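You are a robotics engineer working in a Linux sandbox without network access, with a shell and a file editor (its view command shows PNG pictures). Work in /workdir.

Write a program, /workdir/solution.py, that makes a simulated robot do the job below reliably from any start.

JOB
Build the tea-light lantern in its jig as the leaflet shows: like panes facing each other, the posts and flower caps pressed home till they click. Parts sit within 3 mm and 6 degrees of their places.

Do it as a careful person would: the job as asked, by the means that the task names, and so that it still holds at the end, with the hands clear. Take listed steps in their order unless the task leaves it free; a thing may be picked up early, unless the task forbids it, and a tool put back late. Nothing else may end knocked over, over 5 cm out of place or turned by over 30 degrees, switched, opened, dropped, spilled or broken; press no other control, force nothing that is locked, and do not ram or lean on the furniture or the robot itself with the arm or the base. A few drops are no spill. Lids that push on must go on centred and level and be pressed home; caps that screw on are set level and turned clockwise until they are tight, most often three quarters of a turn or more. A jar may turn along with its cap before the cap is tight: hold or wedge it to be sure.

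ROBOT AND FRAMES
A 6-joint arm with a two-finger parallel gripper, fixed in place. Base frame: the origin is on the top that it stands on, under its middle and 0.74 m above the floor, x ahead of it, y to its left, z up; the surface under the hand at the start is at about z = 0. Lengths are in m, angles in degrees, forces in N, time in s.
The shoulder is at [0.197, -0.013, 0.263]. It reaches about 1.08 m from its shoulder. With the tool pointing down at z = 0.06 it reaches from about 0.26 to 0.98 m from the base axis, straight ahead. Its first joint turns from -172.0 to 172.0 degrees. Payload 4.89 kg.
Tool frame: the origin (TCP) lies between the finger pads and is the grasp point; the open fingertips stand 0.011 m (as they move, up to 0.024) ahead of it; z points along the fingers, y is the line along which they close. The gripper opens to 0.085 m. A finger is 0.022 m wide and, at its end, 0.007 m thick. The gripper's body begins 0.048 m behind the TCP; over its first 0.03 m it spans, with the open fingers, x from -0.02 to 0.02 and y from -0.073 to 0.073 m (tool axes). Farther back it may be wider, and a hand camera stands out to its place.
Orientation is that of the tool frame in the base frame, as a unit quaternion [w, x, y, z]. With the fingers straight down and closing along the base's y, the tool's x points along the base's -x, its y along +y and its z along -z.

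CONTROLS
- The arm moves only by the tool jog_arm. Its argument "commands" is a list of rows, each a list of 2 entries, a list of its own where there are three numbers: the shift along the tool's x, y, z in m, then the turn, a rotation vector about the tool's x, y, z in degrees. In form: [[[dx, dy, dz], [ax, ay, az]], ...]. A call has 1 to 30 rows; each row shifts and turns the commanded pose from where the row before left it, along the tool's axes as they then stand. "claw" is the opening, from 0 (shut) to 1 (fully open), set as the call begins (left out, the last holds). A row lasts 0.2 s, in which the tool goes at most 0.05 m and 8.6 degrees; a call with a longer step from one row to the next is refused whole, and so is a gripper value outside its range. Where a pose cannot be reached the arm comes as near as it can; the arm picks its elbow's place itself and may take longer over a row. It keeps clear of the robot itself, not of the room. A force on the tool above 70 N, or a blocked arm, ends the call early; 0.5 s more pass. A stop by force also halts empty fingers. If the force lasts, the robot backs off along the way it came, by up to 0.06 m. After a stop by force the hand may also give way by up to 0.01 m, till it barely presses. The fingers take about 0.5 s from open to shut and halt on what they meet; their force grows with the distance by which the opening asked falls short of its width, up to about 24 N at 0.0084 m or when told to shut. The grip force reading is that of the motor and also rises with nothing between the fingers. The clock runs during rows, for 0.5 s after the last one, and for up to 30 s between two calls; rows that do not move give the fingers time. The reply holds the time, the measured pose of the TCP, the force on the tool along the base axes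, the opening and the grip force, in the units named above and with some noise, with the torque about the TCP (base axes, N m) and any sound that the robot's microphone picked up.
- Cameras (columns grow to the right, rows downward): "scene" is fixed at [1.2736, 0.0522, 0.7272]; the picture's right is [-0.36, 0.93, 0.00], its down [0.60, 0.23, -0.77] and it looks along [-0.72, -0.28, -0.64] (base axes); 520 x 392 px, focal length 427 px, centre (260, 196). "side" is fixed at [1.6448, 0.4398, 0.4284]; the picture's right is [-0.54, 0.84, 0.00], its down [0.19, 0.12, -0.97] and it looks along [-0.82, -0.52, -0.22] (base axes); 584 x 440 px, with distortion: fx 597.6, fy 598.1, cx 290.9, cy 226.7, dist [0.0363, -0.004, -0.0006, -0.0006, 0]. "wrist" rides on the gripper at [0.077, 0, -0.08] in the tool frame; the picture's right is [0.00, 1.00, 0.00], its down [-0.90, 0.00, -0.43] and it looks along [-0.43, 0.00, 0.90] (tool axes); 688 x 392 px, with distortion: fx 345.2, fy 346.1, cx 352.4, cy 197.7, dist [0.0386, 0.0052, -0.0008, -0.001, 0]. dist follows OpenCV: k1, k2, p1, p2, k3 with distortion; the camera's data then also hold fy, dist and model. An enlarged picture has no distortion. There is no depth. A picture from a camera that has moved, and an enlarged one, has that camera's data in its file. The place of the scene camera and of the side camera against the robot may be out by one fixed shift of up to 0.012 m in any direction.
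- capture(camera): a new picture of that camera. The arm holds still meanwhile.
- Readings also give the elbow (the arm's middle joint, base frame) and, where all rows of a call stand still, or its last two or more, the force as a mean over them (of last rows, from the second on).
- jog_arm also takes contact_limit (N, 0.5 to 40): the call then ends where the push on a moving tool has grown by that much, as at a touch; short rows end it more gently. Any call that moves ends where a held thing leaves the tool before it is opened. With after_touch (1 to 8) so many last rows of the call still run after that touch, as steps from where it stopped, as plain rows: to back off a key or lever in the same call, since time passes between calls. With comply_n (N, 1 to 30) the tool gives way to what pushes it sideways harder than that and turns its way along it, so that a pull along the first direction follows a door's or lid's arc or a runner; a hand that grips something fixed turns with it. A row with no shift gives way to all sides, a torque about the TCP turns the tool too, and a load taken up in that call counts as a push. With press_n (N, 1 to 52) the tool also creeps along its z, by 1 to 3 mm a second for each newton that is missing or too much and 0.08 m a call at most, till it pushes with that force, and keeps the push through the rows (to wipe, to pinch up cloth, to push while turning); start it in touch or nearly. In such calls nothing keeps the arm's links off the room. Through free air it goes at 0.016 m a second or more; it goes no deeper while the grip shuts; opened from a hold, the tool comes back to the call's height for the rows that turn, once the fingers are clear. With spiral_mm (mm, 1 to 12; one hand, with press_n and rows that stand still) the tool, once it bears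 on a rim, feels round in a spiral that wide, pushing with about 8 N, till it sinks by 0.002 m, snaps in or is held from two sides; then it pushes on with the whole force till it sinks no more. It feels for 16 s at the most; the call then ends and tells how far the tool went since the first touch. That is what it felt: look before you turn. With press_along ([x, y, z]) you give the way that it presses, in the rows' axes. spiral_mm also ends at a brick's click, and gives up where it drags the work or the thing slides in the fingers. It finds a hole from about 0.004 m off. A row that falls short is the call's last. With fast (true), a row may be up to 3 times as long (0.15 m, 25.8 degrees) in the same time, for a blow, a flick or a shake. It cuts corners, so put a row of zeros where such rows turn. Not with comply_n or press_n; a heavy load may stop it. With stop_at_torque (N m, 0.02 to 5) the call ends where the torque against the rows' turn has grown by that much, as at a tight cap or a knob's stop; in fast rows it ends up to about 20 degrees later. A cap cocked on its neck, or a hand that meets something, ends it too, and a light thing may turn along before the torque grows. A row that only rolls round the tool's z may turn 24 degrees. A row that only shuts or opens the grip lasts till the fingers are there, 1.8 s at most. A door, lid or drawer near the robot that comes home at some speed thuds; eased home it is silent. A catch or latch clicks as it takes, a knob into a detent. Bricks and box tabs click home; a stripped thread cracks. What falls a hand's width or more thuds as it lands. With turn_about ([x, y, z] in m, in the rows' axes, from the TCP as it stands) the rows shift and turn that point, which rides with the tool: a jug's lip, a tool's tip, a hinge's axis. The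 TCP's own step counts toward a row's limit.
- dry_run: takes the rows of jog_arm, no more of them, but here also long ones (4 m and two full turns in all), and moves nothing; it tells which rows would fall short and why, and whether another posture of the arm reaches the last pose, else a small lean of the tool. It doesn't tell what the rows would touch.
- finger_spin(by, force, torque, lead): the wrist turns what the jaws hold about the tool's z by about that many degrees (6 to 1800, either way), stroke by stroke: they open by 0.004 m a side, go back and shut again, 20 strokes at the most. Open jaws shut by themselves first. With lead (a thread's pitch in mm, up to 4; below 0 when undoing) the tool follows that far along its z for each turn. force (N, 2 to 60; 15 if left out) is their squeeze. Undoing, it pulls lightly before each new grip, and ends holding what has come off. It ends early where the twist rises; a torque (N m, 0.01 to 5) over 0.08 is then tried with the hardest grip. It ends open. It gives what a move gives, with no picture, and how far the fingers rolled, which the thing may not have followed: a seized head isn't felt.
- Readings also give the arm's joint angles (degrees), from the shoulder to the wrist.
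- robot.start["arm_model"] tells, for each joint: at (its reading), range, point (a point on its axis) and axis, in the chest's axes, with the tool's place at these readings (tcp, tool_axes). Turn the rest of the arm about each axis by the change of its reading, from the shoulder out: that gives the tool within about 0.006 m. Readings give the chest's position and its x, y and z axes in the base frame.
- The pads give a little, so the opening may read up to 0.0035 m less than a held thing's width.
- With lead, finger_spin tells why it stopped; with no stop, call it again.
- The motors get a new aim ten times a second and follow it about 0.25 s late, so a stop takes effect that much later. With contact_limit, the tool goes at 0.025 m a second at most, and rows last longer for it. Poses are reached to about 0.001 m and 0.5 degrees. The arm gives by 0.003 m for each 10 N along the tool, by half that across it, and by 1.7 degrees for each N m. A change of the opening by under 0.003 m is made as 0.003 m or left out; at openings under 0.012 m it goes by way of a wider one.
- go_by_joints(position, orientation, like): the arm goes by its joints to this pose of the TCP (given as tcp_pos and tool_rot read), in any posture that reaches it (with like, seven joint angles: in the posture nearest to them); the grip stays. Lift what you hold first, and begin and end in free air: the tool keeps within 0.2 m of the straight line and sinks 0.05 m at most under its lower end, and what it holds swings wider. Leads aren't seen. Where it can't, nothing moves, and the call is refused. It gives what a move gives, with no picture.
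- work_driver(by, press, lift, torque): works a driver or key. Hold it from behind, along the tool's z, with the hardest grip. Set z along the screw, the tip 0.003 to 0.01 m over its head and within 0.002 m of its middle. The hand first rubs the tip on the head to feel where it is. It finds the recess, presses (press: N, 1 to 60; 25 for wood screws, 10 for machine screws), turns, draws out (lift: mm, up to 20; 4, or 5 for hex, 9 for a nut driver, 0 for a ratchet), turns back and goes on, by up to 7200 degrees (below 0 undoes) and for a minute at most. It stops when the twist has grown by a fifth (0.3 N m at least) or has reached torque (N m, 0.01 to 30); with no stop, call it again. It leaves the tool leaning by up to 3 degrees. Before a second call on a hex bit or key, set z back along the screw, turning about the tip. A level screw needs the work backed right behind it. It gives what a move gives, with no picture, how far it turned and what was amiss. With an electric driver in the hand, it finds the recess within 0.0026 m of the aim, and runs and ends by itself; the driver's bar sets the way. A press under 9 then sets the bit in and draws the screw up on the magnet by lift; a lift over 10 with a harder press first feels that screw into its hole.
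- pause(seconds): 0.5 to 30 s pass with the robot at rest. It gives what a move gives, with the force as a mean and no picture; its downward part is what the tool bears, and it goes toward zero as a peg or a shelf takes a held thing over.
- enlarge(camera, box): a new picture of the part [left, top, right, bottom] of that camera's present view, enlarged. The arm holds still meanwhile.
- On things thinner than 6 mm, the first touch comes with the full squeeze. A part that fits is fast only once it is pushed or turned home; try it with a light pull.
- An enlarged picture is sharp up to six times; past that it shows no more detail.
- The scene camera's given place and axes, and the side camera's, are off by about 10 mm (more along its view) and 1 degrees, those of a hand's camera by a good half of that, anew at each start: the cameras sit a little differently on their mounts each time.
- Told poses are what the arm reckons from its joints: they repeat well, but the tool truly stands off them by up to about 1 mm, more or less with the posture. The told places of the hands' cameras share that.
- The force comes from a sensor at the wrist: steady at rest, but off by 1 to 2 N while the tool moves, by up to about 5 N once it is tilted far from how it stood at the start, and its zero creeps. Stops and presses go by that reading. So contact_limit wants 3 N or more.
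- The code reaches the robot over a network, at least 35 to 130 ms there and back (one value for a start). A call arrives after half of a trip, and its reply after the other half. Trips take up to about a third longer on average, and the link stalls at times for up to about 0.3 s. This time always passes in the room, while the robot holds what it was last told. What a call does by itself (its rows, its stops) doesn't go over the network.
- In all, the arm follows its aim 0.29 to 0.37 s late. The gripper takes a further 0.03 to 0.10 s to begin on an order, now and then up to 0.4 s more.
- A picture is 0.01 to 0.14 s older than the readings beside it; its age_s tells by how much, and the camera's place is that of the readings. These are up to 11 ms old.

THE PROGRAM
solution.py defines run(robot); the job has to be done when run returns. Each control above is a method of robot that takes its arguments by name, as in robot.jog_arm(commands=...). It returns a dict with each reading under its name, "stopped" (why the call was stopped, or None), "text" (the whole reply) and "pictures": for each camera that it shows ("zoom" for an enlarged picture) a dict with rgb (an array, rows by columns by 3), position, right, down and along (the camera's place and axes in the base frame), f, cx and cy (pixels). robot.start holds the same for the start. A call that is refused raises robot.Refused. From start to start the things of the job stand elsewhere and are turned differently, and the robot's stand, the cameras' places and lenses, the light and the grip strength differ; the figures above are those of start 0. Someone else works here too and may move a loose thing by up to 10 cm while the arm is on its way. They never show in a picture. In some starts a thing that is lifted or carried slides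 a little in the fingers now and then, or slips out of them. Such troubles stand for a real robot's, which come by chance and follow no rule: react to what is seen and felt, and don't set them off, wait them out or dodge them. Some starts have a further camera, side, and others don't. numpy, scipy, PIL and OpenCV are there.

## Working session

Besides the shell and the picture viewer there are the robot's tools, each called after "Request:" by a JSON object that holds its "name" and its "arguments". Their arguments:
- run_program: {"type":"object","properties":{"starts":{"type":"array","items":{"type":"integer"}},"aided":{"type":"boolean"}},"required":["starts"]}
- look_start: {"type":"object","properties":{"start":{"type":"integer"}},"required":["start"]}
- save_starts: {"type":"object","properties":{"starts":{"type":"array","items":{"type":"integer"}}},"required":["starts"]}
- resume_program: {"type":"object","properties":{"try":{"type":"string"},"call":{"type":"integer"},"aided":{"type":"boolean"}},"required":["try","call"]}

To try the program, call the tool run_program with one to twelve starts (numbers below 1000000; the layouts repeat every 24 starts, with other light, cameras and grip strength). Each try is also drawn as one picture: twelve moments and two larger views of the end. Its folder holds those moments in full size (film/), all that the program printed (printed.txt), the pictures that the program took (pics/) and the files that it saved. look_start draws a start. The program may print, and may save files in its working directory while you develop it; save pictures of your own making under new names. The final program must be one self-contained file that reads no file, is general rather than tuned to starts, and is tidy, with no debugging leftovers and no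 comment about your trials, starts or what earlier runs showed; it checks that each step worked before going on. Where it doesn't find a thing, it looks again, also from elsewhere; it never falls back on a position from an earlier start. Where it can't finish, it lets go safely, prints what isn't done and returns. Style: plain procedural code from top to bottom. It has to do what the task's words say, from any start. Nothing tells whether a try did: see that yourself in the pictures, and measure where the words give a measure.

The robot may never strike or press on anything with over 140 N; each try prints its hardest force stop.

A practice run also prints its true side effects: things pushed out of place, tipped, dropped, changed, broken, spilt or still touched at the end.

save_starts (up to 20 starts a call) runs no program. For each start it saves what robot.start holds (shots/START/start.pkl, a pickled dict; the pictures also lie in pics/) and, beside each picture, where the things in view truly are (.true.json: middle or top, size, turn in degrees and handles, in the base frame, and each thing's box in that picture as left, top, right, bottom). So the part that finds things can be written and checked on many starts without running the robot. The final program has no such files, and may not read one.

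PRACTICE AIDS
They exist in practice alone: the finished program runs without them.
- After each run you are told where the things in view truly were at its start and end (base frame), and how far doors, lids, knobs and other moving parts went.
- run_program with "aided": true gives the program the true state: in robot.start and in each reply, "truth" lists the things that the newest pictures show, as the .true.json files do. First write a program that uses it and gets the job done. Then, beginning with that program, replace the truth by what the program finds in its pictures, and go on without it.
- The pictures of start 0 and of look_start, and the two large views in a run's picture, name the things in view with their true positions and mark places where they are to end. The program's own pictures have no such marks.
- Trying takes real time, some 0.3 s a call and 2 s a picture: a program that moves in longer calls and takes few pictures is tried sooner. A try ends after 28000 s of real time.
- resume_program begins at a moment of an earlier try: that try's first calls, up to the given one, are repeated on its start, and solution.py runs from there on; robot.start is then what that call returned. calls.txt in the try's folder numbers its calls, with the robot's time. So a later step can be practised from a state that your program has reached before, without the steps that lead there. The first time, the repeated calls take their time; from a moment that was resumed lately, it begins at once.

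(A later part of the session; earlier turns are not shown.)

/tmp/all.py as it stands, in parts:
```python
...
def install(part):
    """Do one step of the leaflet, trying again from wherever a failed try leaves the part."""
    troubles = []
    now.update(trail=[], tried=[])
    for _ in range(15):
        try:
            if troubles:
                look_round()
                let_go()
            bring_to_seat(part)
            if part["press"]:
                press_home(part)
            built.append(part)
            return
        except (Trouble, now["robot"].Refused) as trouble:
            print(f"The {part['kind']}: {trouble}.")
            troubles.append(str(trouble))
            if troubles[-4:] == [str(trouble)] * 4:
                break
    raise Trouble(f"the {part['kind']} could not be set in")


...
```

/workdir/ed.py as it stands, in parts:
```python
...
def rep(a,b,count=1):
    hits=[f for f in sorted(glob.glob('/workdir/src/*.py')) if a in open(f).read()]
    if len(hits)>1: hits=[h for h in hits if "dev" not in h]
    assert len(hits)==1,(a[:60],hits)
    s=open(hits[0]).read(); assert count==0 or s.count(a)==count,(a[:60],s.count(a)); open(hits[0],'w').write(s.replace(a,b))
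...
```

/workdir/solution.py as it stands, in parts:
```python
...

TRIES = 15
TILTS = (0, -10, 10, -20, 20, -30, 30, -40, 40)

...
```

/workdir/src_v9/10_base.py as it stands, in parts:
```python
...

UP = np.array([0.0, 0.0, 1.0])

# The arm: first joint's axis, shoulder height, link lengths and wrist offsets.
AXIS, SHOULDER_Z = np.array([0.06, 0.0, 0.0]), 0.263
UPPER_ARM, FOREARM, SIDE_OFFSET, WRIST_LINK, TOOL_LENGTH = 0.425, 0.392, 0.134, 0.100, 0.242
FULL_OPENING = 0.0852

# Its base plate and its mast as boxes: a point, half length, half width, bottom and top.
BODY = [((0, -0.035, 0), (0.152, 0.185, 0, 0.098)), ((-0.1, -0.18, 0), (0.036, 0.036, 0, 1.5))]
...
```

```bash
cd /workdir && cat src/50_look.py; cat ed.py; cat rep.py; cat eq.py
```

```text
# ---------------------------------------------------------------- looking for things

def wanted():
    """The things that still stand about; the post stand, which others resemble, comes after those."""
    return ["leaflet"] + [kind for kind in reversed(PARTS) if len(waiting[kind])]


def rivals(name):
    """The poses of the jig and of the other stands that were seen from close by, if this is a stand."""
    others = [other for other in STANDS if other != name and other in seen_in]
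    return [known[other] for other in ["foot"] + others] if name in STANDS else []


def guess(name):
    """Take a thing's rough place from a new picture of the scene camera."""
    if "scene" not in now:
        now["scene"] = view_of(now["robot"].capture(camera="scene")["pictures"]["scene"])
    region = ((0.45, 0), 0.9) if name == "foot" else (known["foot"][:2, 3], 0.32 if name == "leaflet" else 0.64)
    T, score = search(now["scene"], *look_of(name), *region, rivals(name))
    if score > 0.5:
        known[name] = T
    return score > 0.5


def viewpoint(target, distance, heading, tilt=0.0):
    T = hand((0, 0, 0), heading, tilt)
    return shifted(T, target - carry(T, LENS_AT + distance * LENS_AXES[:, 2]))


def go_and_look(target, distance, earlier=()):
    """Point the wrist camera down at a point, with nothing in between and from well beside the places
    of any earlier views. Tells if it could."""
    def choice(heading, tilt):
        T = viewpoint(target, distance, heading, tilt)
        sameness = sum(max(0, 1 - gap(T @ pose(LENS_AT), lens(view)) / (0.55 * distance)) for view in earlier)
        hidden = distances(np.linspace(target, carry(T, LENS_AT), 40)[4:], boxes).min() < 0.008
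        return cost(T, balls, boxes) + abs(tilt + 10) / 40 + 8 * sameness + 6 * hidden, T

    balls, boxes = hand_balls(FULL_OPENING, now["load"]), obstacles()
    goal = easiest_goal([choice(*angles) for angles in grid(range(0, 360, 20), (-20, -10, 0, 15, 30, 45))], balls)
    if goal is not None:
        travel(goal, None if now["load"] else FULL_OPENING)
        now.pop("scene", None)
    return goal is not None


def look_at(name, target, distance, anywhere=False):
    """Look down on a point for a thing, near its believed place or anywhere in view, and note the
    other things that show well. Tells if it was found."""
    if not go_and_look(target, distance):
        return False
    view = snap()
    for other in dict.fromkeys([name] + wanted()):
        look, period = look_of(other)
        if other != name and other in known and visible(view, look, known[other]) < 0.9:
            continue
        believed = other in known and not (anywhere and other == name)
        region = (known[other][:2, 3], 0.14) if believed else (target, 0.5)
        T, score = search(view, look, period, *region, rivals(other))
        if score > (0.6 if other == name else 0.68) and visible(view, look, T) > (0.75 if other == name else 0.9):
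            known[other], seen_in[other] = T, view
            if other in PARTS:
                known[other] = fit([view], edges_of(other), T, (10, 10, 0, 0, 0, 6 * bool(period)))[0]
    return seen_in.get(name) is view


def locate(name):
    """Find a thing with the wrist camera: where it is believed to be, else where the scene camera
    shows it, else from places all over the table. For the leaflet, the scene camera's word will do."""
    def look_closely():
        distance, centre = (0.55, (0, 0.06, 0.12)) if name == "leaflet" else (0.38, (0, 0, 0.03))
        return look_at(name, carry(known[name], centre), distance)

    if name in known and look_closely():
        return
    spots = [radius * spin(bearing)[:3, 0] for radius, bearing in grid([0.5, 0.8], [0, -35, -70, 35])]
    if guess(name):
        if name == "leaflet":
            return
        spots.insert(0, known[name][:3, 3])
    if not any(look_at(name, spot, 0.5, anywhere=True) and look_closely() for spot in spots):
        raise Trouble(f"the {name} was not found")


def calibrate():
    """Find the foot's exact pose and how the wrist camera sits on its mount. Tells if it could."""
    foot, views = known["foot"], []
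    out = np.degrees(np.arctan2(foot[1, 3], foot[0, 3]))
    for heading, aside, distance in ((90, 0, 0.28), (90, 0, 0.17), (0, -0.1, 0.27), (0, 0.1, 0.27), (0, 0, 0.17),
                                     (-90, 0, 0.17), (-90, 0, 0.28)):
        T = viewpoint(carry(foot, FOOT_TOP * UP) + aside * spin(out)[:3, 1], distance, out + heading)
        if cost(T, hand_balls(FULL_OPENING), obstacles()) < 3:
            travel(T)
            views.append(snap(carry(foot, CORNERS + FOOT_TOP * UP), 0.025))
    if not views:
        return False
    foot, share, mount = fit(views, lantern_edges(), foot, (35, 35, 0, 0, 0, 5) + (20, 20, 20, 5, 5, 5))
    if share >= 0.55:
        known["foot"], now["mount"] = foot, mount
    return share >= 0.55


def look_round():
    """Find what has not been seen from close by, so that the hand can keep clear of it."""
    for name in wanted():
        if name not in seen_in:
            locate(name)


def survey():
    """Find the jig, measure the camera against it, and find everything else."""
    off_the_mast = pose(AXIS) @ spin(max(0, -95 - posture(now["at"])[0])) @ pose(-AXIS) @ now["at"]
    move(*arc(now["at"], raised(off_the_mast, max(0, 0.34 - now["at"][2, 3])), 0))
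    for _ in range(3):
        try:
            if guess("foot"):
                for name in wanted():
                    guess(name)
            locate("foot")
            if calibrate():
                seen_in.clear()
                look_round()
                known["foot"] = facing_leaflet(known["foot"])
                return
        except (Trouble, now["robot"].Refused) as trouble:
            print(f"The survey: {trouble}.")
    raise Trouble("the things on the table could not all be found")


def without_woodwork(view):
    """The view with its light wood toned down where the things that are known account for it."""
    maps = colour_maps(view)
    weight = np.ones_like(maps["wood"])
    for T, size in things():
        x, y = np.add(size[:2], 0.002)
        corners = np.clip(project(view, carry(T, grid([-x, x], [-y, y], size[2:]))), -5000, 5000)
        cv2.fillConvexPoly(weight, cv2.convexHull(np.int32(corners)), 1 if size == JIG[-1] else 0.3)
    return dict(view, maps=dict(maps, post=maps["post"] * weight, wood=maps["wood"] * weight))


def best_stray(part, views, near, hints):
    """How well, from 0 to 1, a part that has got away shows near a point or at some likely poses, and its pose."""
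    def vacant(poses):
        points = carry(poses, core).reshape(-1, 3)
        apart = np.all(np.linalg.norm(points[:, None] - others, axis=2) > 0.015, 1)
        return np.all((apart & (distances(points, boxes).min(0) > margin)).reshape(len(poses), -1), 1)

    boxes, middle, found = obstacles(), middle_of(part), [(0.0, np.eye(4))]
    core, margin = (grid([0], [0], [-0.035, 0, 0.035]), 0.004) if part["kind"] == "post" else ([(0, 0, 0)], -0.003)
    others = np.reshape([carry(T, middle) for kind, T in parts_in_place() if kind == part["kind"]], (-1, 3))
    for attitudes, look, edges, spans, turns in lies_of(part):
        look, edges = [(colours, points - middle) for colours, points in look], placed(pose(-middle), edges)
        attitudes = pose(turn=np.array(attitudes))
        likely = [T @ pose(middle) for T in hints
                  if (T[2, 2] > 0.7) == (attitudes[0, 2, 2] > 0.7) or len(attitudes) > 1]
        for T in search_in_space([without_woodwork(view) for view in views], look, attitudes, near, vacant) + likely:
            for turn in turns:
                T, share, _ = fit(views, edges, T @ pose(turn=(0, turn, 0)), spans)
                if vacant(T[None])[0]:
                    found.append((share * likeness_in_all(views, look, T[None])[0], T @ pose(-middle)))
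    return max(found, key=lambda entry: entry[0])


def right_way_up(part, views, T):
    """A pane's outline is the same upside down, but its picture is not."""
    def shade(z):
        points = carry(T @ FACE, grid(np.linspace(-0.012, 0.012, 9), z + np.linspace(-0.004, 0.004, 3), [0]))
        return np.mean([cv2.remap(view["rgb"], np.float32(project(view, points)[None]), None, cv2.INTER_LINEAR)[0]
                        @ part["outline"][0, 15:] for view in views])

    if part["kind"] == "pane" and T[2, 2] < 0.7 and shade(0.008) + shade(0.016) < shade(-0.008) + shade(-0.016):
        return T @ pose(2 * middle_of(part), (0, 180, 0))
    return T


def find_stray(part):
    """Search for a part that has got away: back along its trail, then all over the table. What shows
    from afar is measured from close by."""
    source, lost = now["trail"][0], now["trail"][-1]
    spots = list(np.linspace(lost, source, 1 + int(np.linalg.norm((lost - source)[:2]) / 0.2 + 0.6)) * [1, 1, 0])
    across, boxes = np.arange(-0.6, 0.7, 0.2), obstacles()
    for spot in sorted(known["foot"][:3, 3] + grid(across, across, [0]), key=lambda spot: np.linalg.norm(spot - lost)):
        if np.linalg.norm(spot - spots, axis=1).min() > 0.12 and distances([spot + 0.21 * UP], boxes).min() > 0.05:
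            spots.append(spot)
    corners = grid([-1, 1], [-1, 1], [0]) * (0.015 + max(part["size"][0], part["size"][3] / 2))
    for near in spots[:20]:
        near, hints = near + 0.02 * UP, [now["source"], known["foot"] @ part["seat"]]
        for distance, needed in ((0.38, 0.2), (0.25, 0.36)):
            views = []
            while len(views) < 3 and go_and_look(near, distance, views):
                views.append(snap(near + corners if distance < 0.3 else None))
            score, T = best_stray(part, views, near, hints) if views else (0.0, None)
            if score < needed:
                break
            near, hints = carry(T, middle_of(part)), hints + [T]
        else:
            return right_way_up(part, views, T)
    raise Trouble("it was not found again")
import glob
def rep(a,b,count=1):
    hits=[f for f in sorted(glob.glob('/workdir/src/*.py')) if a in open(f).read()]
    if len(hits)>1: hits=[h for h in hits if "dev" not in h]
    assert len(hits)==1,(a[:60],hits)
    s=open(hits[0]).read(); assert count==0 or s.count(a)==count,(a[:60],s.count(a)); open(hits[0],'w').write(s.replace(a,b))
def redef(name,new):
    import re
    for f in sorted(glob.glob('/workdir/src/[0-9]*.py')):
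        s=open(f).read(); m=re.search(r'^def '+name+r'\(.*?(?=^\S|\Z)',s,re.S|re.M)
        if m:
            tail=m.group(0)[len(m.group(0).rstrip('\n')):]
            open(f,'w').write(s[:m.start()]+(new.strip('\n')+tail if new.strip() else '')+s[m.end():]); return
    raise KeyError(name)
"""compact report of runs: anomalies only"""
import sys,re,glob
for d in sorted(glob.glob(f'/workdir/runs/{int(sys.argv[1]):03d}_start*'),key=lambda d:int(d.split('start')[1])):
    if len(sys.argv)>2 and d.split('start')[1] not in sys.argv[2:]: continue
    print('==',d.split('/')[-1]); kind=''; drop=0
    try: lines=open(d+'/out.txt').read().split('\n')
    except FileNotFoundError: continue
    for l in lines:
        m=re.match(r'\s*\d+ (cup|tea light|post|pane|roof frame|cap) ?(\w*)$',l)
        if m: kind=m.group(1)[:4]; continue
        show='>>' in l or 'Error' in l or ('!' in l and 'snap' not in l and 'sank' not in l) or 'DROP' in l or 'spiral' in l or drop>0 or 'NOTE' in l
        drop=2 if 'DROP' in l else drop-1
        m=re.search(r'#\d+ (approach|measure_load|is_seated|measure_lantern) (\[.*?\]) (\[.*?\]) ([\d.]+)(?:.*true-est (\[.*?\]) t(\d+))?',l)
        if m:
            p,r,s=eval(m.group(2)),eval(m.group(3)),float(m.group(4)); t=eval(m.group(5)) if m.group(5) else [0,0,0]
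            mx=lambda a:max(map(abs,a))
            if m.group(1)=='approach': show|=s<.55 or mx(t)>2.2 or mx(p)>4
            if m.group(1)=='measure_load': show|=s<.55 or mx(t[:2])>2.2 or abs(t[2])>3.5 or mx(p)>2.5 or mx(r)>1.3
            if m.group(1)=='is_seated': show|=s<.35 or mx(p)>1.6
            if m.group(1)=='measure_lantern': show|=mx(p)>1.2 or s<.25
        m=re.search(r'#\d+ look \w+ +([\d.]+)',l)
        if m: show|=float(m.group(1))<.66
        m=re.search(r'set_in touch \w+ (\[.*?\])',l)
        if m and kind!='post': show|=eval(m.group(1))[2]>3.5
        if re.search(r'press_home (28|36)',l): show=True
        if show: print(kind,re.sub(r' +',' ',l.replace(', ',','))[:170])
import numpy as np,ast,collections
A,B={},{}
exec(open('/tmp/before.py').read(),A); exec(open('/tmp/all.py').read(),B)
def same(a,b):
    if isinstance(a,dict): return a.keys()==b.keys() and all(same(a[k],b[k]) for k in a)
    if isinstance(a,(list,tuple)): return len(a)==len(b) and all(same(x,y) for x,y in zip(a,b))
    if isinstance(a,np.ndarray): return a.shape==b.shape and np.allclose(a,b)
    return a==b
print([k for k in A if k.isupper() and not same(A[k],B[k])])
for M in (A,B): M['waiting'].update({k:M['SLOTS'].get(k,np.zeros((1,3))) for k in M['PARTS']})
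for a,b in zip(A['STEPS'],B['STEPS']):
    key=lambda h:(h['bother'],tuple(h['grip'].round(5).ravel()+0),h['width'])
    print(a['kind'],same(A['lies_of'](a),B['lies_of'](b)),same(A['look_of'](a['kind']),B['look_of'](b['kind'])),same(sorted(A['stray_holds'](a),key=key),sorted(B['stray_holds'](b),key=key)),end='; ')
src=open('/tmp/all.py').read(); t=ast.parse(src)
uses=collections.Counter(n.id for n in ast.walk(t) if isinstance(n,ast.Name) and isinstance(n.ctx,ast.Load))
print('\nunused globals',[k for k in B if not k.startswith('__') and not uses[k]])
for f in ast.walk(t):
    if isinstance(f,ast.FunctionDef):
        st={n.id for n in ast.walk(f) if isinstance(n,ast.Name) and isinstance(n.ctx,ast.Store)}|{a.arg for a in f.args.args}
        ld={n.id for n in ast.walk(f) if isinstance(n,ast.Name) and isinstance(n.ctx,ast.Load)}
        if st-ld-{'_'}: print('unused local',f.name,st-ld-{'_'})
        if st&set(B): print('shadows',f.name,st&set(B))
```

```bash
cd /workdir && python3 - <<'E'
from ed import *
rep("troubles[-4:] == [str(trouble)] * 4","troubles[-5:] == [str(trouble)] * 5")
rep("TRIES = 15\nTILTS","TILTS")
rep("FULL_OPENING = 0.0852\n","FULL_OPENING = 0.0852\nTRIES = 15  # at most, for each part\n")
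E
sed -n 10,22p src/10_base.py
python3 - <<'E'
import sys; sys.path.insert(0,'/workdir')
from ed import *
rep("FULL_OPENING = 0.0852\nTRIES = 15  # at most, for each part\n","FULL_OPENING = 0.0852\n")
rep("UP = np.array([0.0, 0.0, 1.0])\n","UP = np.array([0.0, 0.0, 1.0])\nTRIES = 15  # at most, for each part\n")
E
cat src/[0-9]*.py > solution.py; cp solution.py /tmp/all.py; python3 eq.py; awk 'length>120' solution.py; cp solution.py final_d.py; wc -l solution.py; cp -r src src_v10; grep -n "TRIES" solution.py
```

```text
from scipy.spatial.transform import Rotation

UP = np.array([0.0, 0.0, 1.0])

# The arm: first joint's axis, shoulder height, link lengths and wrist offsets.
AXIS, SHOULDER_Z = np.array([0.06, 0.0, 0.0]), 0.263
UPPER_ARM, FOREARM, SIDE_OFFSET, WRIST_LINK, TOOL_LENGTH = 0.425, 0.392, 0.134, 0.100, 0.242
FULL_OPENING = 0.0852
TRIES = 15  # at most, for each part

# Its base plate and its mast as boxes: a point, half length, half width, bottom and top.
BODY = [((0, -0.035, 0), (0.152, 0.185, 0, 0.098)), ((-0.1, -0.18, 0), (0.036, 0.036, 0, 1.5))]

[]
cup True True True; tea light True True True; post True True True; post True True True; post True True True; post True True True; pane True True True; pane True True True; pane True True True; pane True True True; roof frame True True True; cap True True True; cap True True True; cap True True True; cap True True True; 
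unused globals ['run']
1455 solution.py
13:TRIES = 15  # at most, for each part
1417:    for _ in range(TRIES):
```

Request:
{"name": "run_program", "arguments": {"starts": [182,183,184,185,186,187,188,189,190,191,192,193], "aided": false}}

```text
start 182: the program ran to its end; ended at 619 s after 360 calls; force stops 0; side effects: none; picture: runs/073_start182/film.png
truly, at the start (base frame, m): brass cup middle [0.111, -0.45, 0.006], turned -131.0 degrees; pink tea light middle [0.166, -0.62, 0.008], turned 136.0 degrees; orange pane middle [0.288, -0.801, 0.054], turned -91.0 degrees; blue pane middle [0.286, -0.916, 0.054], turned -91.0 degrees; orange pane middle [0.343, -0.917, 0.054], turned -91.0 degrees; blue pane middle [0.344, -0.802, 0.054], turned -91.0 degrees; roof frame middle [0.394, -0.322, 0.011], turned 4.0 degrees; corner post middle [0.175, -0.766, 0.068], turned -89.0 degrees; corner post middle [0.176, -0.821, 0.068], turned -89.0 degrees; corner post middle [0.177, -0.876, 0.068], turned -89.0 degrees; corner post middle [0.178, -0.931, 0.068], turned -89.0 degrees; flower cap middle [0.265, -0.159, 0.026], turned -72.0 degrees; flower cap middle [0.314, -0.143, 0.026], turned -22.0 degrees; flower cap middle [0.363, -0.126, 0.026], turned 28.0 degrees; flower cap middle [0.413, -0.11, 0.026], turned 78.0 degrees; lantern foot middle [0.285, -0.55, 0.02], turned -90.0 degrees
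truly, at the end (base frame, m): brass cup middle [0.285, -0.551, 0.033], turned -118.0 degrees; pink tea light middle [0.286, -0.55, 0.037], turned 146.0 degrees; orange pane middle [0.334, -0.551, 0.075], turned -90.0 degrees; blue pane middle [0.285, -0.598, 0.075], turned 0.0 degrees; orange pane middle [0.238, -0.55, 0.075], turned -90.0 degrees; blue pane middle [0.285, -0.502, 0.075], turned 180.0 degrees; roof frame middle [0.286, -0.551, 0.136], turned 0.0 degrees; corner post middle [0.333, -0.502, 0.075], turned -90.0 degrees; corner post middle [0.333, -0.598, 0.075], turned -90.0 degrees; corner post middle [0.237, -0.502, 0.075], turned -90.0 degrees; corner post middle [0.237, -0.598, 0.075], turned 0.0 degrees; flower cap middle [0.238, -0.599, 0.144], turned -119.0 degrees; flower cap middle [0.238, -0.503, 0.144], turned -58.0 degrees; flower cap middle [0.334, -0.503, 0.144], turned 14.0 degrees; flower cap middle [0.334, -0.599, 0.144], turned 45.0 degrees; lantern foot middle [0.285, -0.55, 0.02], turned -90.0 degrees
The post: it slipped out of the fingers.
The lantern is built.

start 183: the program ran to its end; ended at 535 s after 337 calls; force stops 0; side effects: none; picture: runs/073_start183/film.png
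truly, at the start (base frame, m): brass cup middle [0.722, -0.217, 0.006], turned 25.0 degrees; pink tea light middle [0.476, -0.148, 0.008], turned -67.0 degrees; orange pane middle [0.307, -0.409, 0.054], turned 171.0 degrees; blue pane middle [0.194, -0.392, 0.054], turned 171.0 degrees; orange pane middle [0.185, -0.448, 0.054], turned 171.0 degrees; blue pane middle [0.299, -0.465, 0.054], turned 171.0 degrees; roof frame middle [0.718, -0.341, 0.011], turned 171.0 degrees; corner post middle [0.313, -0.182, 0.068], turned -160.0 degrees; corner post middle [0.261, -0.201, 0.068], turned -160.0 degrees; corner post middle [0.21, -0.22, 0.068], turned -160.0 degrees; corner post middle [0.158, -0.24, 0.068], turned -160.0 degrees; flower cap middle [0.935, -0.195, 0.026], turned -178.0 degrees; flower cap middle [0.937, -0.247, 0.026], turned -128.0 degrees; flower cap middle [0.939, -0.299, 0.026], turned -78.0 degrees; flower cap middle [0.94, -0.351, 0.026], turned -28.0 degrees; pane stand middle [0.246, -0.428, 0.013], turned 171.0 degrees
truly, at the end (base frame, m): brass cup middle [0.55, -0.285, 0.033], turned 11.0 degrees; pink tea light middle [0.551, -0.285, 0.037], turned -100.0 degrees; orange pane middle [0.551, -0.333, 0.075], turned -180.0 degrees; blue pane middle [0.503, -0.286, 0.075], turned -90.0 degrees; orange pane middle [0.551, -0.237, 0.075], turned -180.0 degrees; blue pane middle [0.598, -0.286, 0.075], turned -90.0 degrees; roof frame middle [0.551, -0.286, 0.136], turned 180.0 degrees; corner post middle [0.503, -0.334, 0.075], turned -180.0 degrees; corner post middle [0.599, -0.333, 0.075], turned -90.0 degrees; corner post middle [0.598, -0.237, 0.075], turned -90.0 degrees; corner post middle [0.502, -0.238, 0.075], turned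 -90.0 degrees; flower cap middle [0.503, -0.334, 0.144], turned 165.0 degrees; flower cap middle [0.599, -0.334, 0.144], turned -164.0 degrees; flower cap middle [0.503, -0.238, 0.144], turned -94.0 degrees; flower cap middle [0.599, -0.238, 0.144], turned -45.0 degrees; lantern foot middle [0.551, -0.285, 0.02], turned -180.0 degrees
The lantern is built.

start 184: the program ran to its end; ended at 496 s after 339 calls; force stops 0; side effects: none; picture: runs/073_start184/film.png
truly, at the start (base frame, m): brass cup middle [0.525, 0.437, 0.006], turned 87.0 degrees; pink tea light middle [0.834, 0.643, 0.008], turned 172.0 degrees; orange pane middle [0.437, 0.021, 0.054], turned -152.0 degrees; blue pane middle [0.336, -0.034, 0.054], turned -152.0 degrees; orange pane middle [0.363, -0.084, 0.054], turned -152.0 degrees; blue pane middle [0.464, -0.029, 0.054], turned -152.0 degrees; roof frame middle [0.859, 0.267, 0.011], turned -145.0 degrees; corner post middle [0.346, 0.306, 0.068], turned -114.0 degrees; corner post middle [0.323, 0.256, 0.068], turned -114.0 degrees; corner post middle [0.3, 0.206, 0.068], turned -114.0 degrees; corner post middle [0.277, 0.156, 0.068], turned -114.0 degrees; flower cap middle [0.625, 0.559, 0.026], turned -118.0 degrees; flower cap middle [0.671, 0.534, 0.026], turned -68.0 degrees; flower cap middle [0.717, 0.509, 0.026], turned -18.0 degrees; flower cap middle [0.763, 0.485, 0.026], turned 32.0 degrees; leaflet middle [0.713, -0.087, 0.133], turned -129.0 degrees
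truly, at the end (base frame, m): brass cup middle [0.556, 0.222, 0.033], turned 72.0 degrees; pink tea light middle [0.556, 0.222, 0.037], turned -171.0 degrees; orange pane middle [0.59, 0.188, 0.075], turned -135.0 degrees; blue pane middle [0.521, 0.189, 0.075], turned -45.0 degrees; orange pane middle [0.522, 0.257, 0.075], turned -135.0 degrees; blue pane middle [0.59, 0.257, 0.075], turned -45.0 degrees; roof frame middle [0.556, 0.223, 0.136], turned -135.0 degrees; corner post middle [0.555, 0.155, 0.075], turned -135.0 degrees; corner post middle [0.624, 0.223, 0.075], turned -135.0 degrees; corner post middle [0.556, 0.291, 0.075], turned -135.0 degrees; corner post middle [0.488, 0.223, 0.075], turned -135.0 degrees; flower cap middle [0.556, 0.155, 0.144], turned -151.0 degrees; flower cap middle [0.557, 0.291, 0.144], turned -100.0 degrees; flower cap middle [0.488, 0.223, 0.144], turned -22.0 degrees; flower cap middle [0.624, 0.222, 0.144], turned 15.0 degrees; lantern foot middle [0.556, 0.223, 0.02], turned -135.0 degrees
The lantern is built.

start 185: the program ran to its end; ended at 509 s after 342 calls; force stops 0; side effects: none; picture: runs/073_start185/film.png
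truly, at the start (base frame, m): brass cup middle [0.468, 0.32, 0.006], turned 84.0 degrees; pink tea light middle [0.669, 0.044, 0.008], turned -179.0 degrees; orange pane middle [0.543, 0.003, 0.054], turned -139.0 degrees; blue pane middle [0.456, -0.072, 0.054], turned -139.0 degrees; orange pane middle [0.494, -0.116, 0.054], turned -139.0 degrees; blue pane middle [0.581, -0.04, 0.054], turned -139.0 degrees; roof frame middle [0.789, 0.262, 0.011], turned -53.0 degrees; corner post middle [0.462, 0.071, 0.068], turned -128.0 degrees; corner post middle [0.428, 0.027, 0.068], turned -128.0 degrees; corner post middle [0.394, -0.016, 0.068], turned -128.0 degrees; corner post middle [0.36, -0.059, 0.068], turned -128.0 degrees; flower cap middle [0.804, 0.491, 0.026], turned -148.0 degrees; flower cap middle [0.832, 0.447, 0.026], turned -98.0 degrees; flower cap middle [0.859, 0.403, 0.026], turned -48.0 degrees; flower cap middle [0.886, 0.359, 0.026], turned 2.0 degrees; lantern foot middle [0.59, 0.187, 0.02], turned -135.0 degrees
truly, at the end (base frame, m): brass cup middle [0.591, 0.188, 0.033], turned 52.0 degrees; pink tea light middle [0.592, 0.187, 0.037], turned -148.0 degrees; orange pane middle [0.557, 0.221, 0.075], turned -135.0 degrees; blue pane middle [0.558, 0.154, 0.075], turned -45.0 degrees; orange pane middle [0.625, 0.154, 0.075], turned -135.0 degrees; blue pane middle [0.625, 0.222, 0.075], turned -45.0 degrees; roof frame middle [0.592, 0.188, 0.136], turned -45.0 degrees; corner post middle [0.591, 0.255, 0.075], turned -135.0 degrees; corner post middle [0.659, 0.188, 0.075], turned -136.0 degrees; corner post middle [0.591, 0.12, 0.075], turned -135.0 degrees; corner post middle [0.523, 0.187, 0.075], turned -45.0 degrees; flower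 cap middle [0.524, 0.187, 0.144], turned -150.0 degrees; flower cap middle [0.592, 0.255, 0.144], turned -115.0 degrees; flower cap middle [0.66, 0.188, 0.144], turned -64.0 degrees; flower cap middle [0.592, 0.12, 0.144], turned -15.0 degrees; lantern foot middle [0.591, 0.187, 0.02], turned -135.0 degrees
The lantern is built.

start 186: the program ran to its end; ended at 537 s after 340 calls; force stops 0; side effects: none; picture: runs/073_start186/film.png
truly, at the start (base frame, m): brass cup middle [0.418, -0.444, 0.006], turned -3.0 degrees; pink tea light middle [0.372, -0.236, 0.008], turned 118.0 degrees; orange pane middle [0.333, -0.771, 0.054], turned -66.0 degrees; blue pane middle [0.379, -0.876, 0.054], turned -66.0 degrees; orange pane middle [0.431, -0.853, 0.054], turned -66.0 degrees; blue pane middle [0.385, -0.748, 0.054], turned -66.0 degrees; roof frame middle [0.307, -0.358, 0.011], turned 2.0 degrees; corner post middle [0.085, -0.722, 0.068], turned -81.0 degrees; corner post middle [0.094, -0.776, 0.068], turned -81.0 degrees; corner post middle [0.103, -0.83, 0.068], turned -81.0 degrees; corner post middle [0.111, -0.885, 0.068], turned -81.0 degrees; flower cap middle [0.25, -0.132, 0.026], turned -98.0 degrees; flower cap middle [0.302, -0.139, 0.026], turned -48.0 degrees; flower cap middle [0.353, -0.146, 0.026], turned 2.0 degrees; flower cap middle [0.405, -0.153, 0.026], turned 52.0 degrees; leaflet middle [0.62, -0.468, 0.133], turned -93.0 degrees
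truly, at the end (base frame, m): brass cup middle [0.286, -0.551, 0.033], turned -16.0 degrees; pink tea light middle [0.285, -0.551, 0.037], turned 102.0 degrees; orange pane middle [0.333, -0.551, 0.075], turned -90.0 degrees; blue pane middle [0.286, -0.599, 0.075], turned 0.0 degrees; orange pane middle [0.237, -0.55, 0.075], turned -90.0 degrees; blue pane middle [0.285, -0.503, 0.075], turned 0.0 degrees; roof frame middle [0.284, -0.551, 0.136], turned 0.0 degrees; corner post middle [0.237, -0.503, 0.075], turned -90.0 degrees; corner post middle [0.333, -0.503, 0.075], turned -90.0 degrees; corner post middle [0.333, -0.599, 0.075], turned -90.0 degrees; corner post middle [0.237, -0.599, 0.075], turned -90.0 degrees; flower cap middle [0.236, -0.599, 0.144], turned -105.0 degrees; flower cap middle [0.236, -0.503, 0.144], turned -55.0 degrees; flower cap middle [0.332, -0.503, 0.144], turned -5.0 degrees; flower cap middle [0.332, -0.599, 0.144], turned 45.0 degrees; lantern foot middle [0.285, -0.551, 0.02], turned -90.0 degrees
The lantern is built.

start 187: the program ran to its end; ended at 518 s after 339 calls; force stops 0; side effects: none; picture: runs/073_start187/film.png
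truly, at the start (base frame, m): brass cup middle [0.541, 0.485, 0.006], turned -15.0 degrees; pink tea light middle [0.707, 0.445, 0.008], turned 95.0 degrees; orange pane middle [0.462, -0.024, 0.054], turned -125.0 degrees; blue pane middle [0.396, -0.118, 0.054], turned -125.0 degrees; orange pane middle [0.442, -0.151, 0.054], turned -125.0 degrees; blue pane middle [0.508, -0.057, 0.054], turned -125.0 degrees; roof frame middle [0.785, 0.331, 0.011], turned 74.0 degrees; corner post middle [0.383, 0.152, 0.068], turned -117.0 degrees; corner post middle [0.358, 0.103, 0.068], turned -117.0 degrees; corner post middle [0.333, 0.054, 0.068], turned -117.0 degrees; corner post middle [0.308, 0.005, 0.068], turned -117.0 degrees; flower cap middle [0.83, 0.501, 0.026], turned -139.0 degrees; flower cap middle [0.864, 0.462, 0.026], turned -89.0 degrees; flower cap middle [0.898, 0.422, 0.026], turned -39.0 degrees; flower cap middle [0.933, 0.383, 0.026], turned 11.0 degrees; pane stand middle [0.452, -0.087, 0.013], turned -125.0 degrees
truly, at the end (base frame, m): brass cup middle [0.591, 0.187, 0.033], turned -45.0 degrees; pink tea light middle [0.591, 0.188, 0.037], turned 65.0 degrees; orange pane middle [0.625, 0.154, 0.075], turned -135.0 degrees; blue pane middle [0.557, 0.154, 0.075], turned -45.0 degrees; orange pane middle [0.557, 0.221, 0.075], turned -135.0 degrees; blue pane middle [0.625, 0.221, 0.075], turned -45.0 degrees; roof frame middle [0.592, 0.188, 0.136], turned 45.0 degrees; corner post middle [0.591, 0.12, 0.075], turned -135.0 degrees; corner post middle [0.659, 0.187, 0.075], turned -135.0 degrees; corner post middle [0.591, 0.255, 0.075], turned -135.0 degrees; corner post middle [0.523, 0.188, 0.075], turned -45.0 degrees; flower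 cap middle [0.592, 0.12, 0.144], turned -165.0 degrees; flower cap middle [0.659, 0.188, 0.144], turned -99.0 degrees; flower cap middle [0.524, 0.187, 0.144], turned -65.0 degrees; flower cap middle [0.591, 0.256, 0.144], turned -15.0 degrees; lantern foot middle [0.591, 0.188, 0.02], turned -135.0 degrees
The lantern is built.

start 188: the program ran to its end; ended at 1022 s after 512 calls; force stops 0; side effects: none; picture: runs/073_start188/film.png
truly, at the start (base frame, m): brass cup middle [0.43, 0.313, 0.006], turned 99.0 degrees; pink tea light middle [0.689, 0.122, 0.008], turned 3.0 degrees; orange pane middle [0.482, 0.076, 0.054], turned -133.0 degrees; blue pane middle [0.404, -0.009, 0.054], turned -133.0 degrees; orange pane middle [0.446, -0.047, 0.054], turned -133.0 degrees; blue pane middle [0.524, 0.037, 0.054], turned -133.0 degrees; roof frame middle [0.835, 0.284, 0.011], turned -133.0 degrees; corner post middle [0.406, 0.176, 0.068], turned -157.0 degrees; corner post middle [0.355, 0.155, 0.068], turned -157.0 degrees; corner post middle [0.305, 0.134, 0.068], turned -157.0 degrees; corner post middle [0.254, 0.112, 0.068], turned -157.0 degrees; flower cap middle [0.725, 0.529, 0.026], turned -170.0 degrees; flower cap middle [0.733, 0.478, 0.026], turned -120.0 degrees; flower cap middle [0.742, 0.427, 0.026], turned -70.0 degrees; flower cap middle [0.751, 0.375, 0.026], turned -20.0 degrees; leaflet middle [0.8, -0.064, 0.133], turned -135.0 degrees
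truly, at the end (base frame, m): brass cup middle [0.591, 0.188, 0.033], turned 84.0 degrees; pink tea light middle [0.591, 0.188, 0.037], turned 5.0 degrees; orange pane middle [0.557, 0.222, 0.075], turned -135.0 degrees; blue pane middle [0.557, 0.153, 0.075], turned -45.0 degrees; orange pane middle [0.624, 0.154, 0.075], turned -135.0 degrees; blue pane middle [0.625, 0.222, 0.075], turned -45.0 degrees; roof frame middle [0.591, 0.188, 0.136], turned -135.0 degrees; corner post middle [0.591, 0.12, 0.075], turned -45.0 degrees; corner post middle [0.658, 0.188, 0.075], turned -135.0 degrees; corner post middle [0.59, 0.256, 0.075], turned -135.0 degrees; corner post middle [0.523, 0.187, 0.075], turned -134.0 degrees; flower cap middle [0.523, 0.188, 0.144], turned 140.0 degrees; flower cap middle [0.591, 0.256, 0.144], turned -145.0 degrees; flower cap middle [0.659, 0.189, 0.144], turned -95.0 degrees; flower cap middle [0.592, 0.12, 0.144], turned -45.0 degrees; lantern foot middle [0.591, 0.188, 0.02], turned -135.0 degrees
The post: it slipped out of the fingers.
The post: it has to be put down and taken anew.
The post: it slipped out of the fingers.
The post: it would not go in.
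The post: it has to be put down and taken anew.
The lantern is built.

start 189: the program ran to its end; ended at 537 s after 350 calls; force stops 0; side effects: none; picture: runs/073_start189/film.png
truly, at the start (base frame, m): brass cup middle [0.665, -0.4, 0.006], turned -118.0 degrees; pink tea light middle [0.792, -0.019, 0.008], turned -12.0 degrees; orange pane middle [0.378, -0.364, 0.054], turned -174.0 degrees; blue pane middle [0.263, -0.377, 0.054], turned -174.0 degrees; orange pane middle [0.27, -0.434, 0.054], turned -174.0 degrees; blue pane middle [0.384, -0.421, 0.054], turned -174.0 degrees; roof frame middle [0.736, -0.262, 0.011], turned -167.0 degrees; corner post middle [0.419, -0.105, 0.068], turned -175.0 degrees; corner post middle [0.365, -0.11, 0.068], turned -175.0 degrees; corner post middle [0.31, -0.114, 0.068], turned -175.0 degrees; corner post middle [0.255, -0.119, 0.068], turned -175.0 degrees; flower cap middle [0.924, -0.181, 0.026], turned -143.0 degrees; flower cap middle [0.955, -0.223, 0.026], turned -93.0 degrees; flower cap middle [0.986, -0.265, 0.026], turned -43.0 degrees; flower cap middle [1.018, -0.306, 0.026], turned 7.0 degrees; leaflet middle [0.465, -0.62, 0.133], turned 180.0 degrees
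truly, at the end (base frame, m): brass cup middle [0.551, -0.286, 0.033], turned -120.0 degrees; pink tea light middle [0.55, -0.286, 0.037], turned -57.0 degrees; orange pane middle [0.551, -0.238, 0.075], turned 180.0 degrees; blue pane middle [0.503, -0.286, 0.075], turned -90.0 degrees; orange pane middle [0.551, -0.334, 0.075], turned 180.0 degrees; blue pane middle [0.598, -0.286, 0.075], turned -90.0 degrees; roof frame middle [0.551, -0.286, 0.136], turned 180.0 degrees; corner post middle [0.503, -0.334, 0.075], turned 180.0 degrees; corner post middle [0.599, -0.334, 0.075], turned -179.0 degrees; corner post middle [0.599, -0.238, 0.075], turned 180.0 degrees; corner post middle [0.503, -0.238, 0.075], turned -90.0 degrees; flower cap middle [0.503, -0.334, 0.144], turned -164.0 degrees; flower cap middle [0.599, -0.334, 0.144], turned -129.0 degrees; flower cap middle [0.599, -0.238, 0.144], turned -64.0 degrees; flower cap middle [0.503, -0.238, 0.144], turned -16.0 degrees; lantern foot middle [0.551, -0.286, 0.02], turned 180.0 degrees
The lantern is built.

start 190: the program ran to its end; ended at 526 s after 341 calls; force stops 0; side effects: none; picture: runs/073_start190/film.png
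truly, at the start (base frame, m): brass cup middle [0.437, -0.432, 0.006], turned 28.0 degrees; pink tea light middle [0.789, -0.108, 0.008], turned -111.0 degrees; orange pane middle [0.306, -0.341, 0.054], turned -169.0 degrees; blue pane middle [0.193, -0.363, 0.054], turned -169.0 degrees; orange pane middle [0.204, -0.419, 0.054], turned -169.0 degrees; blue pane middle [0.317, -0.397, 0.054], turned -169.0 degrees; roof frame middle [0.74, -0.249, 0.011], turned -170.0 degrees; corner post middle [0.438, -0.128, 0.068], turned -169.0 degrees; corner post middle [0.384, -0.139, 0.068], turned -169.0 degrees; corner post middle [0.33, -0.15, 0.068], turned -169.0 degrees; corner post middle [0.276, -0.161, 0.068], turned -169.0 degrees; flower cap middle [0.927, -0.192, 0.026], turned -142.0 degrees; flower cap middle [0.959, -0.233, 0.026], turned -92.0 degrees; flower cap middle [0.991, -0.275, 0.026], turned -42.0 degrees; flower cap middle [1.023, -0.316, 0.026], turned 8.0 degrees; post stand middle [0.357, -0.145, 0.01], turned -169.0 degrees
truly, at the end (base frame, m): brass cup middle [0.55, -0.286, 0.033], turned 42.0 degrees; pink tea light middle [0.55, -0.286, 0.037], turned -98.0 degrees; orange pane middle [0.551, -0.238, 0.075], turned -180.0 degrees; blue pane middle [0.502, -0.286, 0.075], turned -90.0 degrees; orange pane middle [0.551, -0.334, 0.075], turned -180.0 degrees; blue pane middle [0.599, -0.285, 0.075], turned -90.0 degrees; roof frame middle [0.551, -0.286, 0.136], turned -180.0 degrees; corner post middle [0.503, -0.334, 0.075], turned -180.0 degrees; corner post middle [0.599, -0.334, 0.075], turned 179.0 degrees; corner post middle [0.599, -0.238, 0.075], turned 180.0 degrees; corner post middle [0.503, -0.238, 0.075], turned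 -180.0 degrees; flower cap middle [0.503, -0.334, 0.144], turned -166.0 degrees; flower cap middle [0.599, -0.334, 0.144], turned -115.0 degrees; flower cap middle [0.599, -0.238, 0.144], turned -51.0 degrees; flower cap middle [0.503, -0.238, 0.144], turned -15.0 degrees; lantern foot middle [0.551, -0.286, 0.02], turned -180.0 degrees
The lantern is built.

start 191: the program ran to its end; ended at 503 s after 342 calls; force stops 0; side effects: none; picture: runs/073_start191/film.png
truly, at the start (base frame, m): brass cup middle [0.389, 0.247, 0.006], turned 153.0 degrees; pink tea light middle [0.548, 0.31, 0.008], turned -149.0 degrees; orange pane middle [0.526, -0.04, 0.054], turned -159.0 degrees; blue pane middle [0.419, -0.082, 0.054], turned -159.0 degrees; orange pane middle [0.44, -0.135, 0.054], turned -159.0 degrees; blue pane middle [0.547, -0.093, 0.054], turned -159.0 degrees; roof frame middle [0.811, 0.291, 0.011], turned -125.0 degrees; corner post middle [0.384, 0.086, 0.068], turned -119.0 degrees; corner post middle [0.357, 0.038, 0.068], turned -119.0 degrees; corner post middle [0.331, -0.01, 0.068], turned -119.0 degrees; corner post middle [0.304, -0.058, 0.068], turned -119.0 degrees; flower cap middle [0.814, 0.608, 0.026], turned -171.0 degrees; flower cap middle [0.822, 0.556, 0.026], turned -121.0 degrees; flower cap middle [0.83, 0.505, 0.026], turned -71.0 degrees; flower cap middle [0.838, 0.454, 0.026], turned -21.0 degrees; pane stand middle [0.483, -0.088, 0.013], turned -159.0 degrees
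truly, at the end (base frame, m): brass cup middle [0.59, 0.187, 0.033], turned 136.0 degrees; pink tea light middle [0.59, 0.187, 0.037], turned -148.0 degrees; orange pane middle [0.624, 0.154, 0.075], turned -135.0 degrees; blue pane middle [0.557, 0.154, 0.075], turned -45.0 degrees; orange pane middle [0.557, 0.222, 0.075], turned -135.0 degrees; blue pane middle [0.625, 0.221, 0.075], turned -45.0 degrees; roof frame middle [0.591, 0.187, 0.136], turned -135.0 degrees; corner post middle [0.59, 0.119, 0.075], turned -135.0 degrees; corner post middle [0.659, 0.187, 0.075], turned -135.0 degrees; corner post middle [0.591, 0.255, 0.075], turned -45.0 degrees; corner post middle [0.523, 0.188, 0.075], turned -45.0 degrees; flower cap middle [0.524, 0.187, 0.144], turned 180.0 degrees; flower cap middle [0.592, 0.255, 0.144], turned -145.0 degrees; flower cap middle [0.659, 0.187, 0.144], turned -96.0 degrees; flower cap middle [0.591, 0.119, 0.144], turned -60.0 degrees; lantern foot middle [0.591, 0.187, 0.02], turned -135.0 degrees
The lantern is built.

start 192: the program ran to its end; ended at 514 s after 341 calls; force stops 0; side effects: none; picture: runs/073_start192/film.png
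truly, at the start (base frame, m): brass cup middle [0.489, -0.433, 0.006], turned 7.0 degrees; pink tea light middle [0.929, -0.476, 0.008], turned -53.0 degrees; orange pane middle [0.347, -0.329, 0.054], turned -162.0 degrees; blue pane middle [0.238, -0.364, 0.054], turned -162.0 degrees; orange pane middle [0.255, -0.418, 0.054], turned -162.0 degrees; blue pane middle [0.364, -0.384, 0.054], turned -162.0 degrees; roof frame middle [0.777, -0.284, 0.011], turned -53.0 degrees; corner post middle [0.496, -0.146, 0.068], turned 163.0 degrees; corner post middle [0.443, -0.13, 0.068], turned 163.0 degrees; corner post middle [0.39, -0.114, 0.068], turned 163.0 degrees; corner post middle [0.338, -0.098, 0.068], turned 163.0 degrees; flower cap middle [0.935, -0.227, 0.026], turned 180.0 degrees; flower cap middle [0.935, -0.279, 0.026], turned -130.0 degrees; flower cap middle [0.935, -0.331, 0.026], turned -80.0 degrees; flower cap middle [0.935, -0.383, 0.026], turned -30.0 degrees; post stand middle [0.417, -0.122, 0.01], turned 163.0 degrees
truly, at the end (base frame, m): brass cup middle [0.551, -0.286, 0.033], turned 21.0 degrees; pink tea light middle [0.551, -0.286, 0.037], turned -25.0 degrees; orange pane middle [0.551, -0.333, 0.075], turned -180.0 degrees; blue pane middle [0.502, -0.286, 0.075], turned -90.0 degrees; orange pane middle [0.55, -0.238, 0.075], turned -180.0 degrees; blue pane middle [0.599, -0.286, 0.075], turned -90.0 degrees; roof frame middle [0.551, -0.286, 0.136], turned -90.0 degrees; corner post middle [0.598, -0.237, 0.075], turned -180.0 degrees; corner post middle [0.599, -0.333, 0.075], turned -180.0 degrees; corner post middle [0.503, -0.334, 0.075], turned -180.0 degrees; corner post middle [0.502, -0.238, 0.075], turned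 -180.0 degrees; flower cap middle [0.503, -0.334, 0.144], turned 165.0 degrees; flower cap middle [0.599, -0.334, 0.144], turned -145.0 degrees; flower cap middle [0.503, -0.238, 0.144], turned -95.0 degrees; flower cap middle [0.599, -0.238, 0.144], turned -60.0 degrees; lantern foot middle [0.55, -0.285, 0.02], turned -180.0 degrees
The lantern is built.

start 193: the program ran to its end; ended at 508 s after 345 calls; force stops 0; side effects: none; picture: runs/073_start193/film.png
truly, at the start (base frame, m): brass cup middle [0.801, -0.182, 0.006], turned 99.0 degrees; pink tea light middle [1.06, -0.29, 0.008], turned 101.0 degrees; orange pane middle [0.376, -0.397, 0.054], turned -173.0 degrees; blue pane middle [0.262, -0.411, 0.054], turned -173.0 degrees; orange pane middle [0.268, -0.468, 0.054], turned -173.0 degrees; blue pane middle [0.382, -0.454, 0.054], turned -173.0 degrees; roof frame middle [0.543, -0.081, 0.011], turned 176.0 degrees; corner post middle [0.402, -0.294, 0.068], turned -172.0 degrees; corner post middle [0.347, -0.302, 0.068], turned -172.0 degrees; corner post middle [0.293, -0.31, 0.068], turned -172.0 degrees; corner post middle [0.239, -0.317, 0.068], turned -172.0 degrees; flower cap middle [0.941, -0.238, 0.026], turned -180.0 degrees; flower cap middle [0.941, -0.29, 0.026], turned -130.0 degrees; flower cap middle [0.942, -0.342, 0.026], turned -80.0 degrees; flower cap middle [0.942, -0.394, 0.026], turned -30.0 degrees; lantern foot middle [0.55, -0.285, 0.02], turned 180.0 degrees
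truly, at the end (base frame, m): brass cup middle [0.55, -0.285, 0.033], turned 82.0 degrees; pink tea light middle [0.551, -0.285, 0.037], turned 36.0 degrees; orange pane middle [0.551, -0.334, 0.075], turned -180.0 degrees; blue pane middle [0.503, -0.286, 0.075], turned -90.0 degrees; orange pane middle [0.551, -0.238, 0.075], turned -180.0 degrees; blue pane middle [0.598, -0.286, 0.075], turned -90.0 degrees; roof frame middle [0.551, -0.286, 0.136], turned -180.0 degrees; corner post middle [0.503, -0.237, 0.075], turned 180.0 degrees; corner post middle [0.599, -0.237, 0.075], turned 180.0 degrees; corner post middle [0.599, -0.333, 0.075], turned 180.0 degrees; corner post middle [0.503, -0.333, 0.075], turned 179.0 degrees; flower cap middle [0.503, -0.334, 0.144], turned 165.0 degrees; flower cap middle [0.599, -0.334, 0.144], turned -145.0 degrees; flower cap middle [0.599, -0.238, 0.144], turned -80.0 degrees; flower cap middle [0.503, -0.238, 0.144], turned -45.0 degrees; lantern foot middle [0.551, -0.285, 0.02], turned -180.0 degrees
The lantern is built.
```

View /workdir/runs/073_start188/film.png

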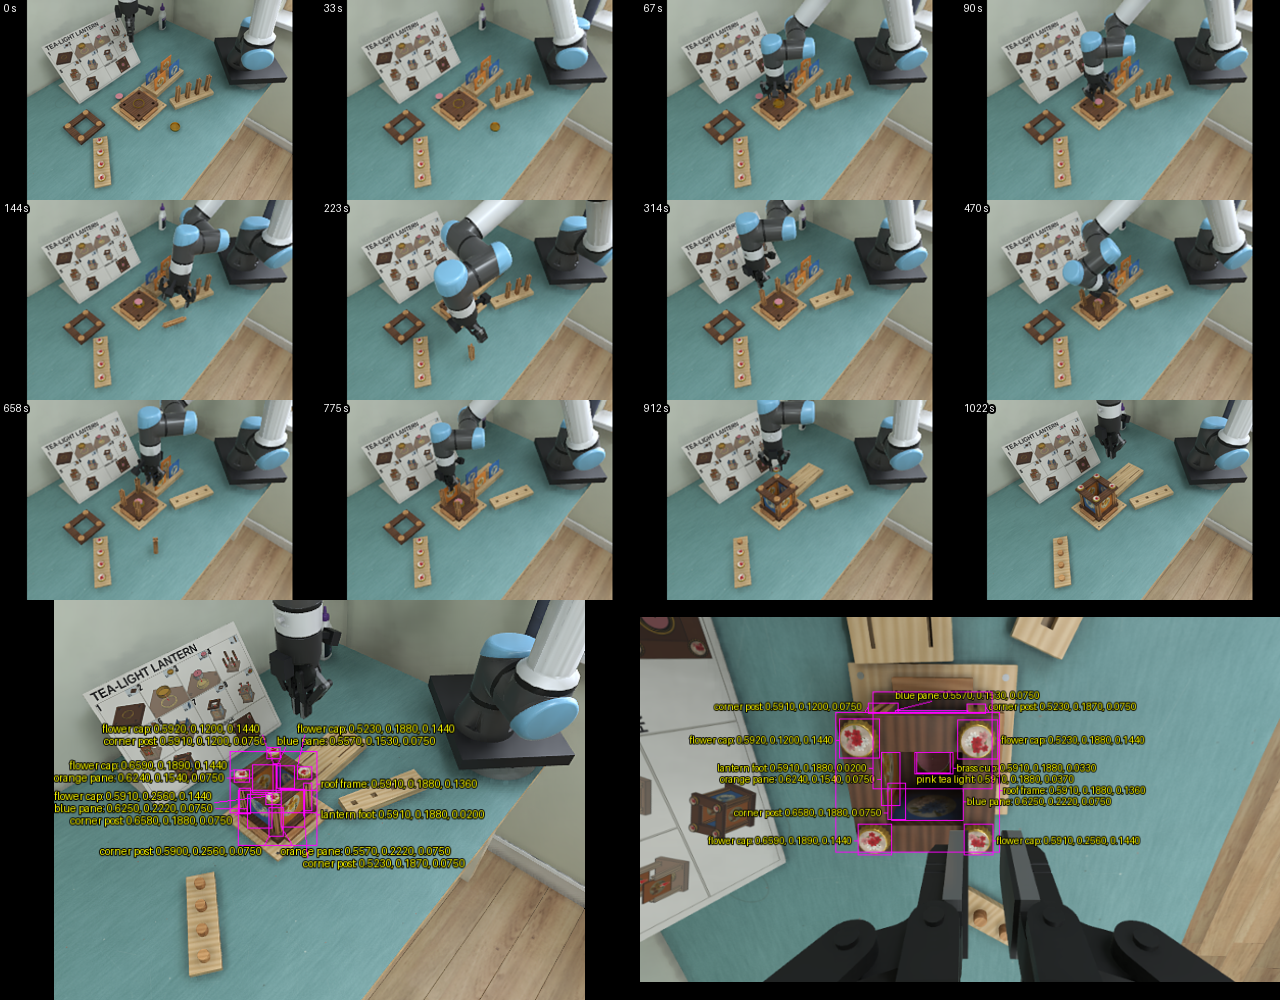

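```bash
cd /workdir && ls runs/073_start188 && head -c 1500 runs/073_start188/calls.txt && wc -l runs/073_start188/calls.txt
```

```text
calls.txt
film
film.png
pics
printed.txt
solution.py
1 1.1 s jog_arm
2 1.2 s capture
3 5.8 s jog_arm
4 5.8 s capture
5 10.1 s jog_arm
6 10.2 s enlarge
7 12.3 s jog_arm
8 12.4 s enlarge
9 16.3 s jog_arm
10 16.4 s enlarge
11 19.1 s jog_arm
12 19.2 s enlarge
13 21.6 s jog_arm
14 21.6 s enlarge
15 25.6 s jog_arm
16 25.6 s enlarge
17 27.8 s jog_arm
18 27.9 s enlarge
19 32.9 s jog_arm
20 32.9 s capture
21 38.2 s jog_arm
22 38.3 s capture
23 43.2 s jog_arm
24 43.3 s capture
25 47.1 s jog_arm
26 47.1 s capture
27 50.8 s jog_arm
28 50.8 s enlarge
29 51.8 s jog_arm
30 53.3 s jog_arm
31 55.0 s jog_arm
32 56.4 s jog_arm
33 57.2 s jog_arm
34 61.2 s jog_arm
35 61.3 s enlarge
36 61.4 s enlarge
37 63.0 s jog_arm
38 64.5 s jog_arm
39 65.6 s jog_arm
40 66.7 s jog_arm
41 68.7 s jog_arm
42 68.8 s enlarge
43 72.0 s jog_arm
44 72.1 s capture
45 75.4 s jog_arm
46 75.5 s enlarge
47 76.4 s jog_arm
48 78.1 s jog_arm
49 79.8 s jog_arm
50 81.2 s jog_arm
51 82.1 s jog_arm
52 84.6 s jog_arm
53 84.7 s enlarge
54 84.8 s enlarge
55 86.3 s jog_arm
56 88.1 s jog_arm
57 89.2 s jog_arm
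58 90.3 s jog_arm
59 92.3 s jog_arm
60 92.3 s enlarge
61 96.3 s jog_arm
62 96.4 s capture
63 99.8 s jog_arm
64 99.9 s enlarge
65 100.9 s jog_arm
66 104.0 s jog_arm
67 105.1 s jog_arm
68 106.4 s jog_arm
69 107.9 s jog_arm
70 109.4 s jog_arm
71 110.5 s jog_arm
72 111.6 s jog_arm
73 114.0 s jog_arm
74 114.0 s enlarge
75 116.6 s jog_arm
76 116.7 s capture
77 120.9 s jog_arm
78 121.0 s capture
79 124.8 s jog_arm
80 124.9 s capture
81 143.8 s jog_arm
82 143.9 s enlarge
83 148.7 s jog_arm
512 runs/073_start188/calls.txt
```

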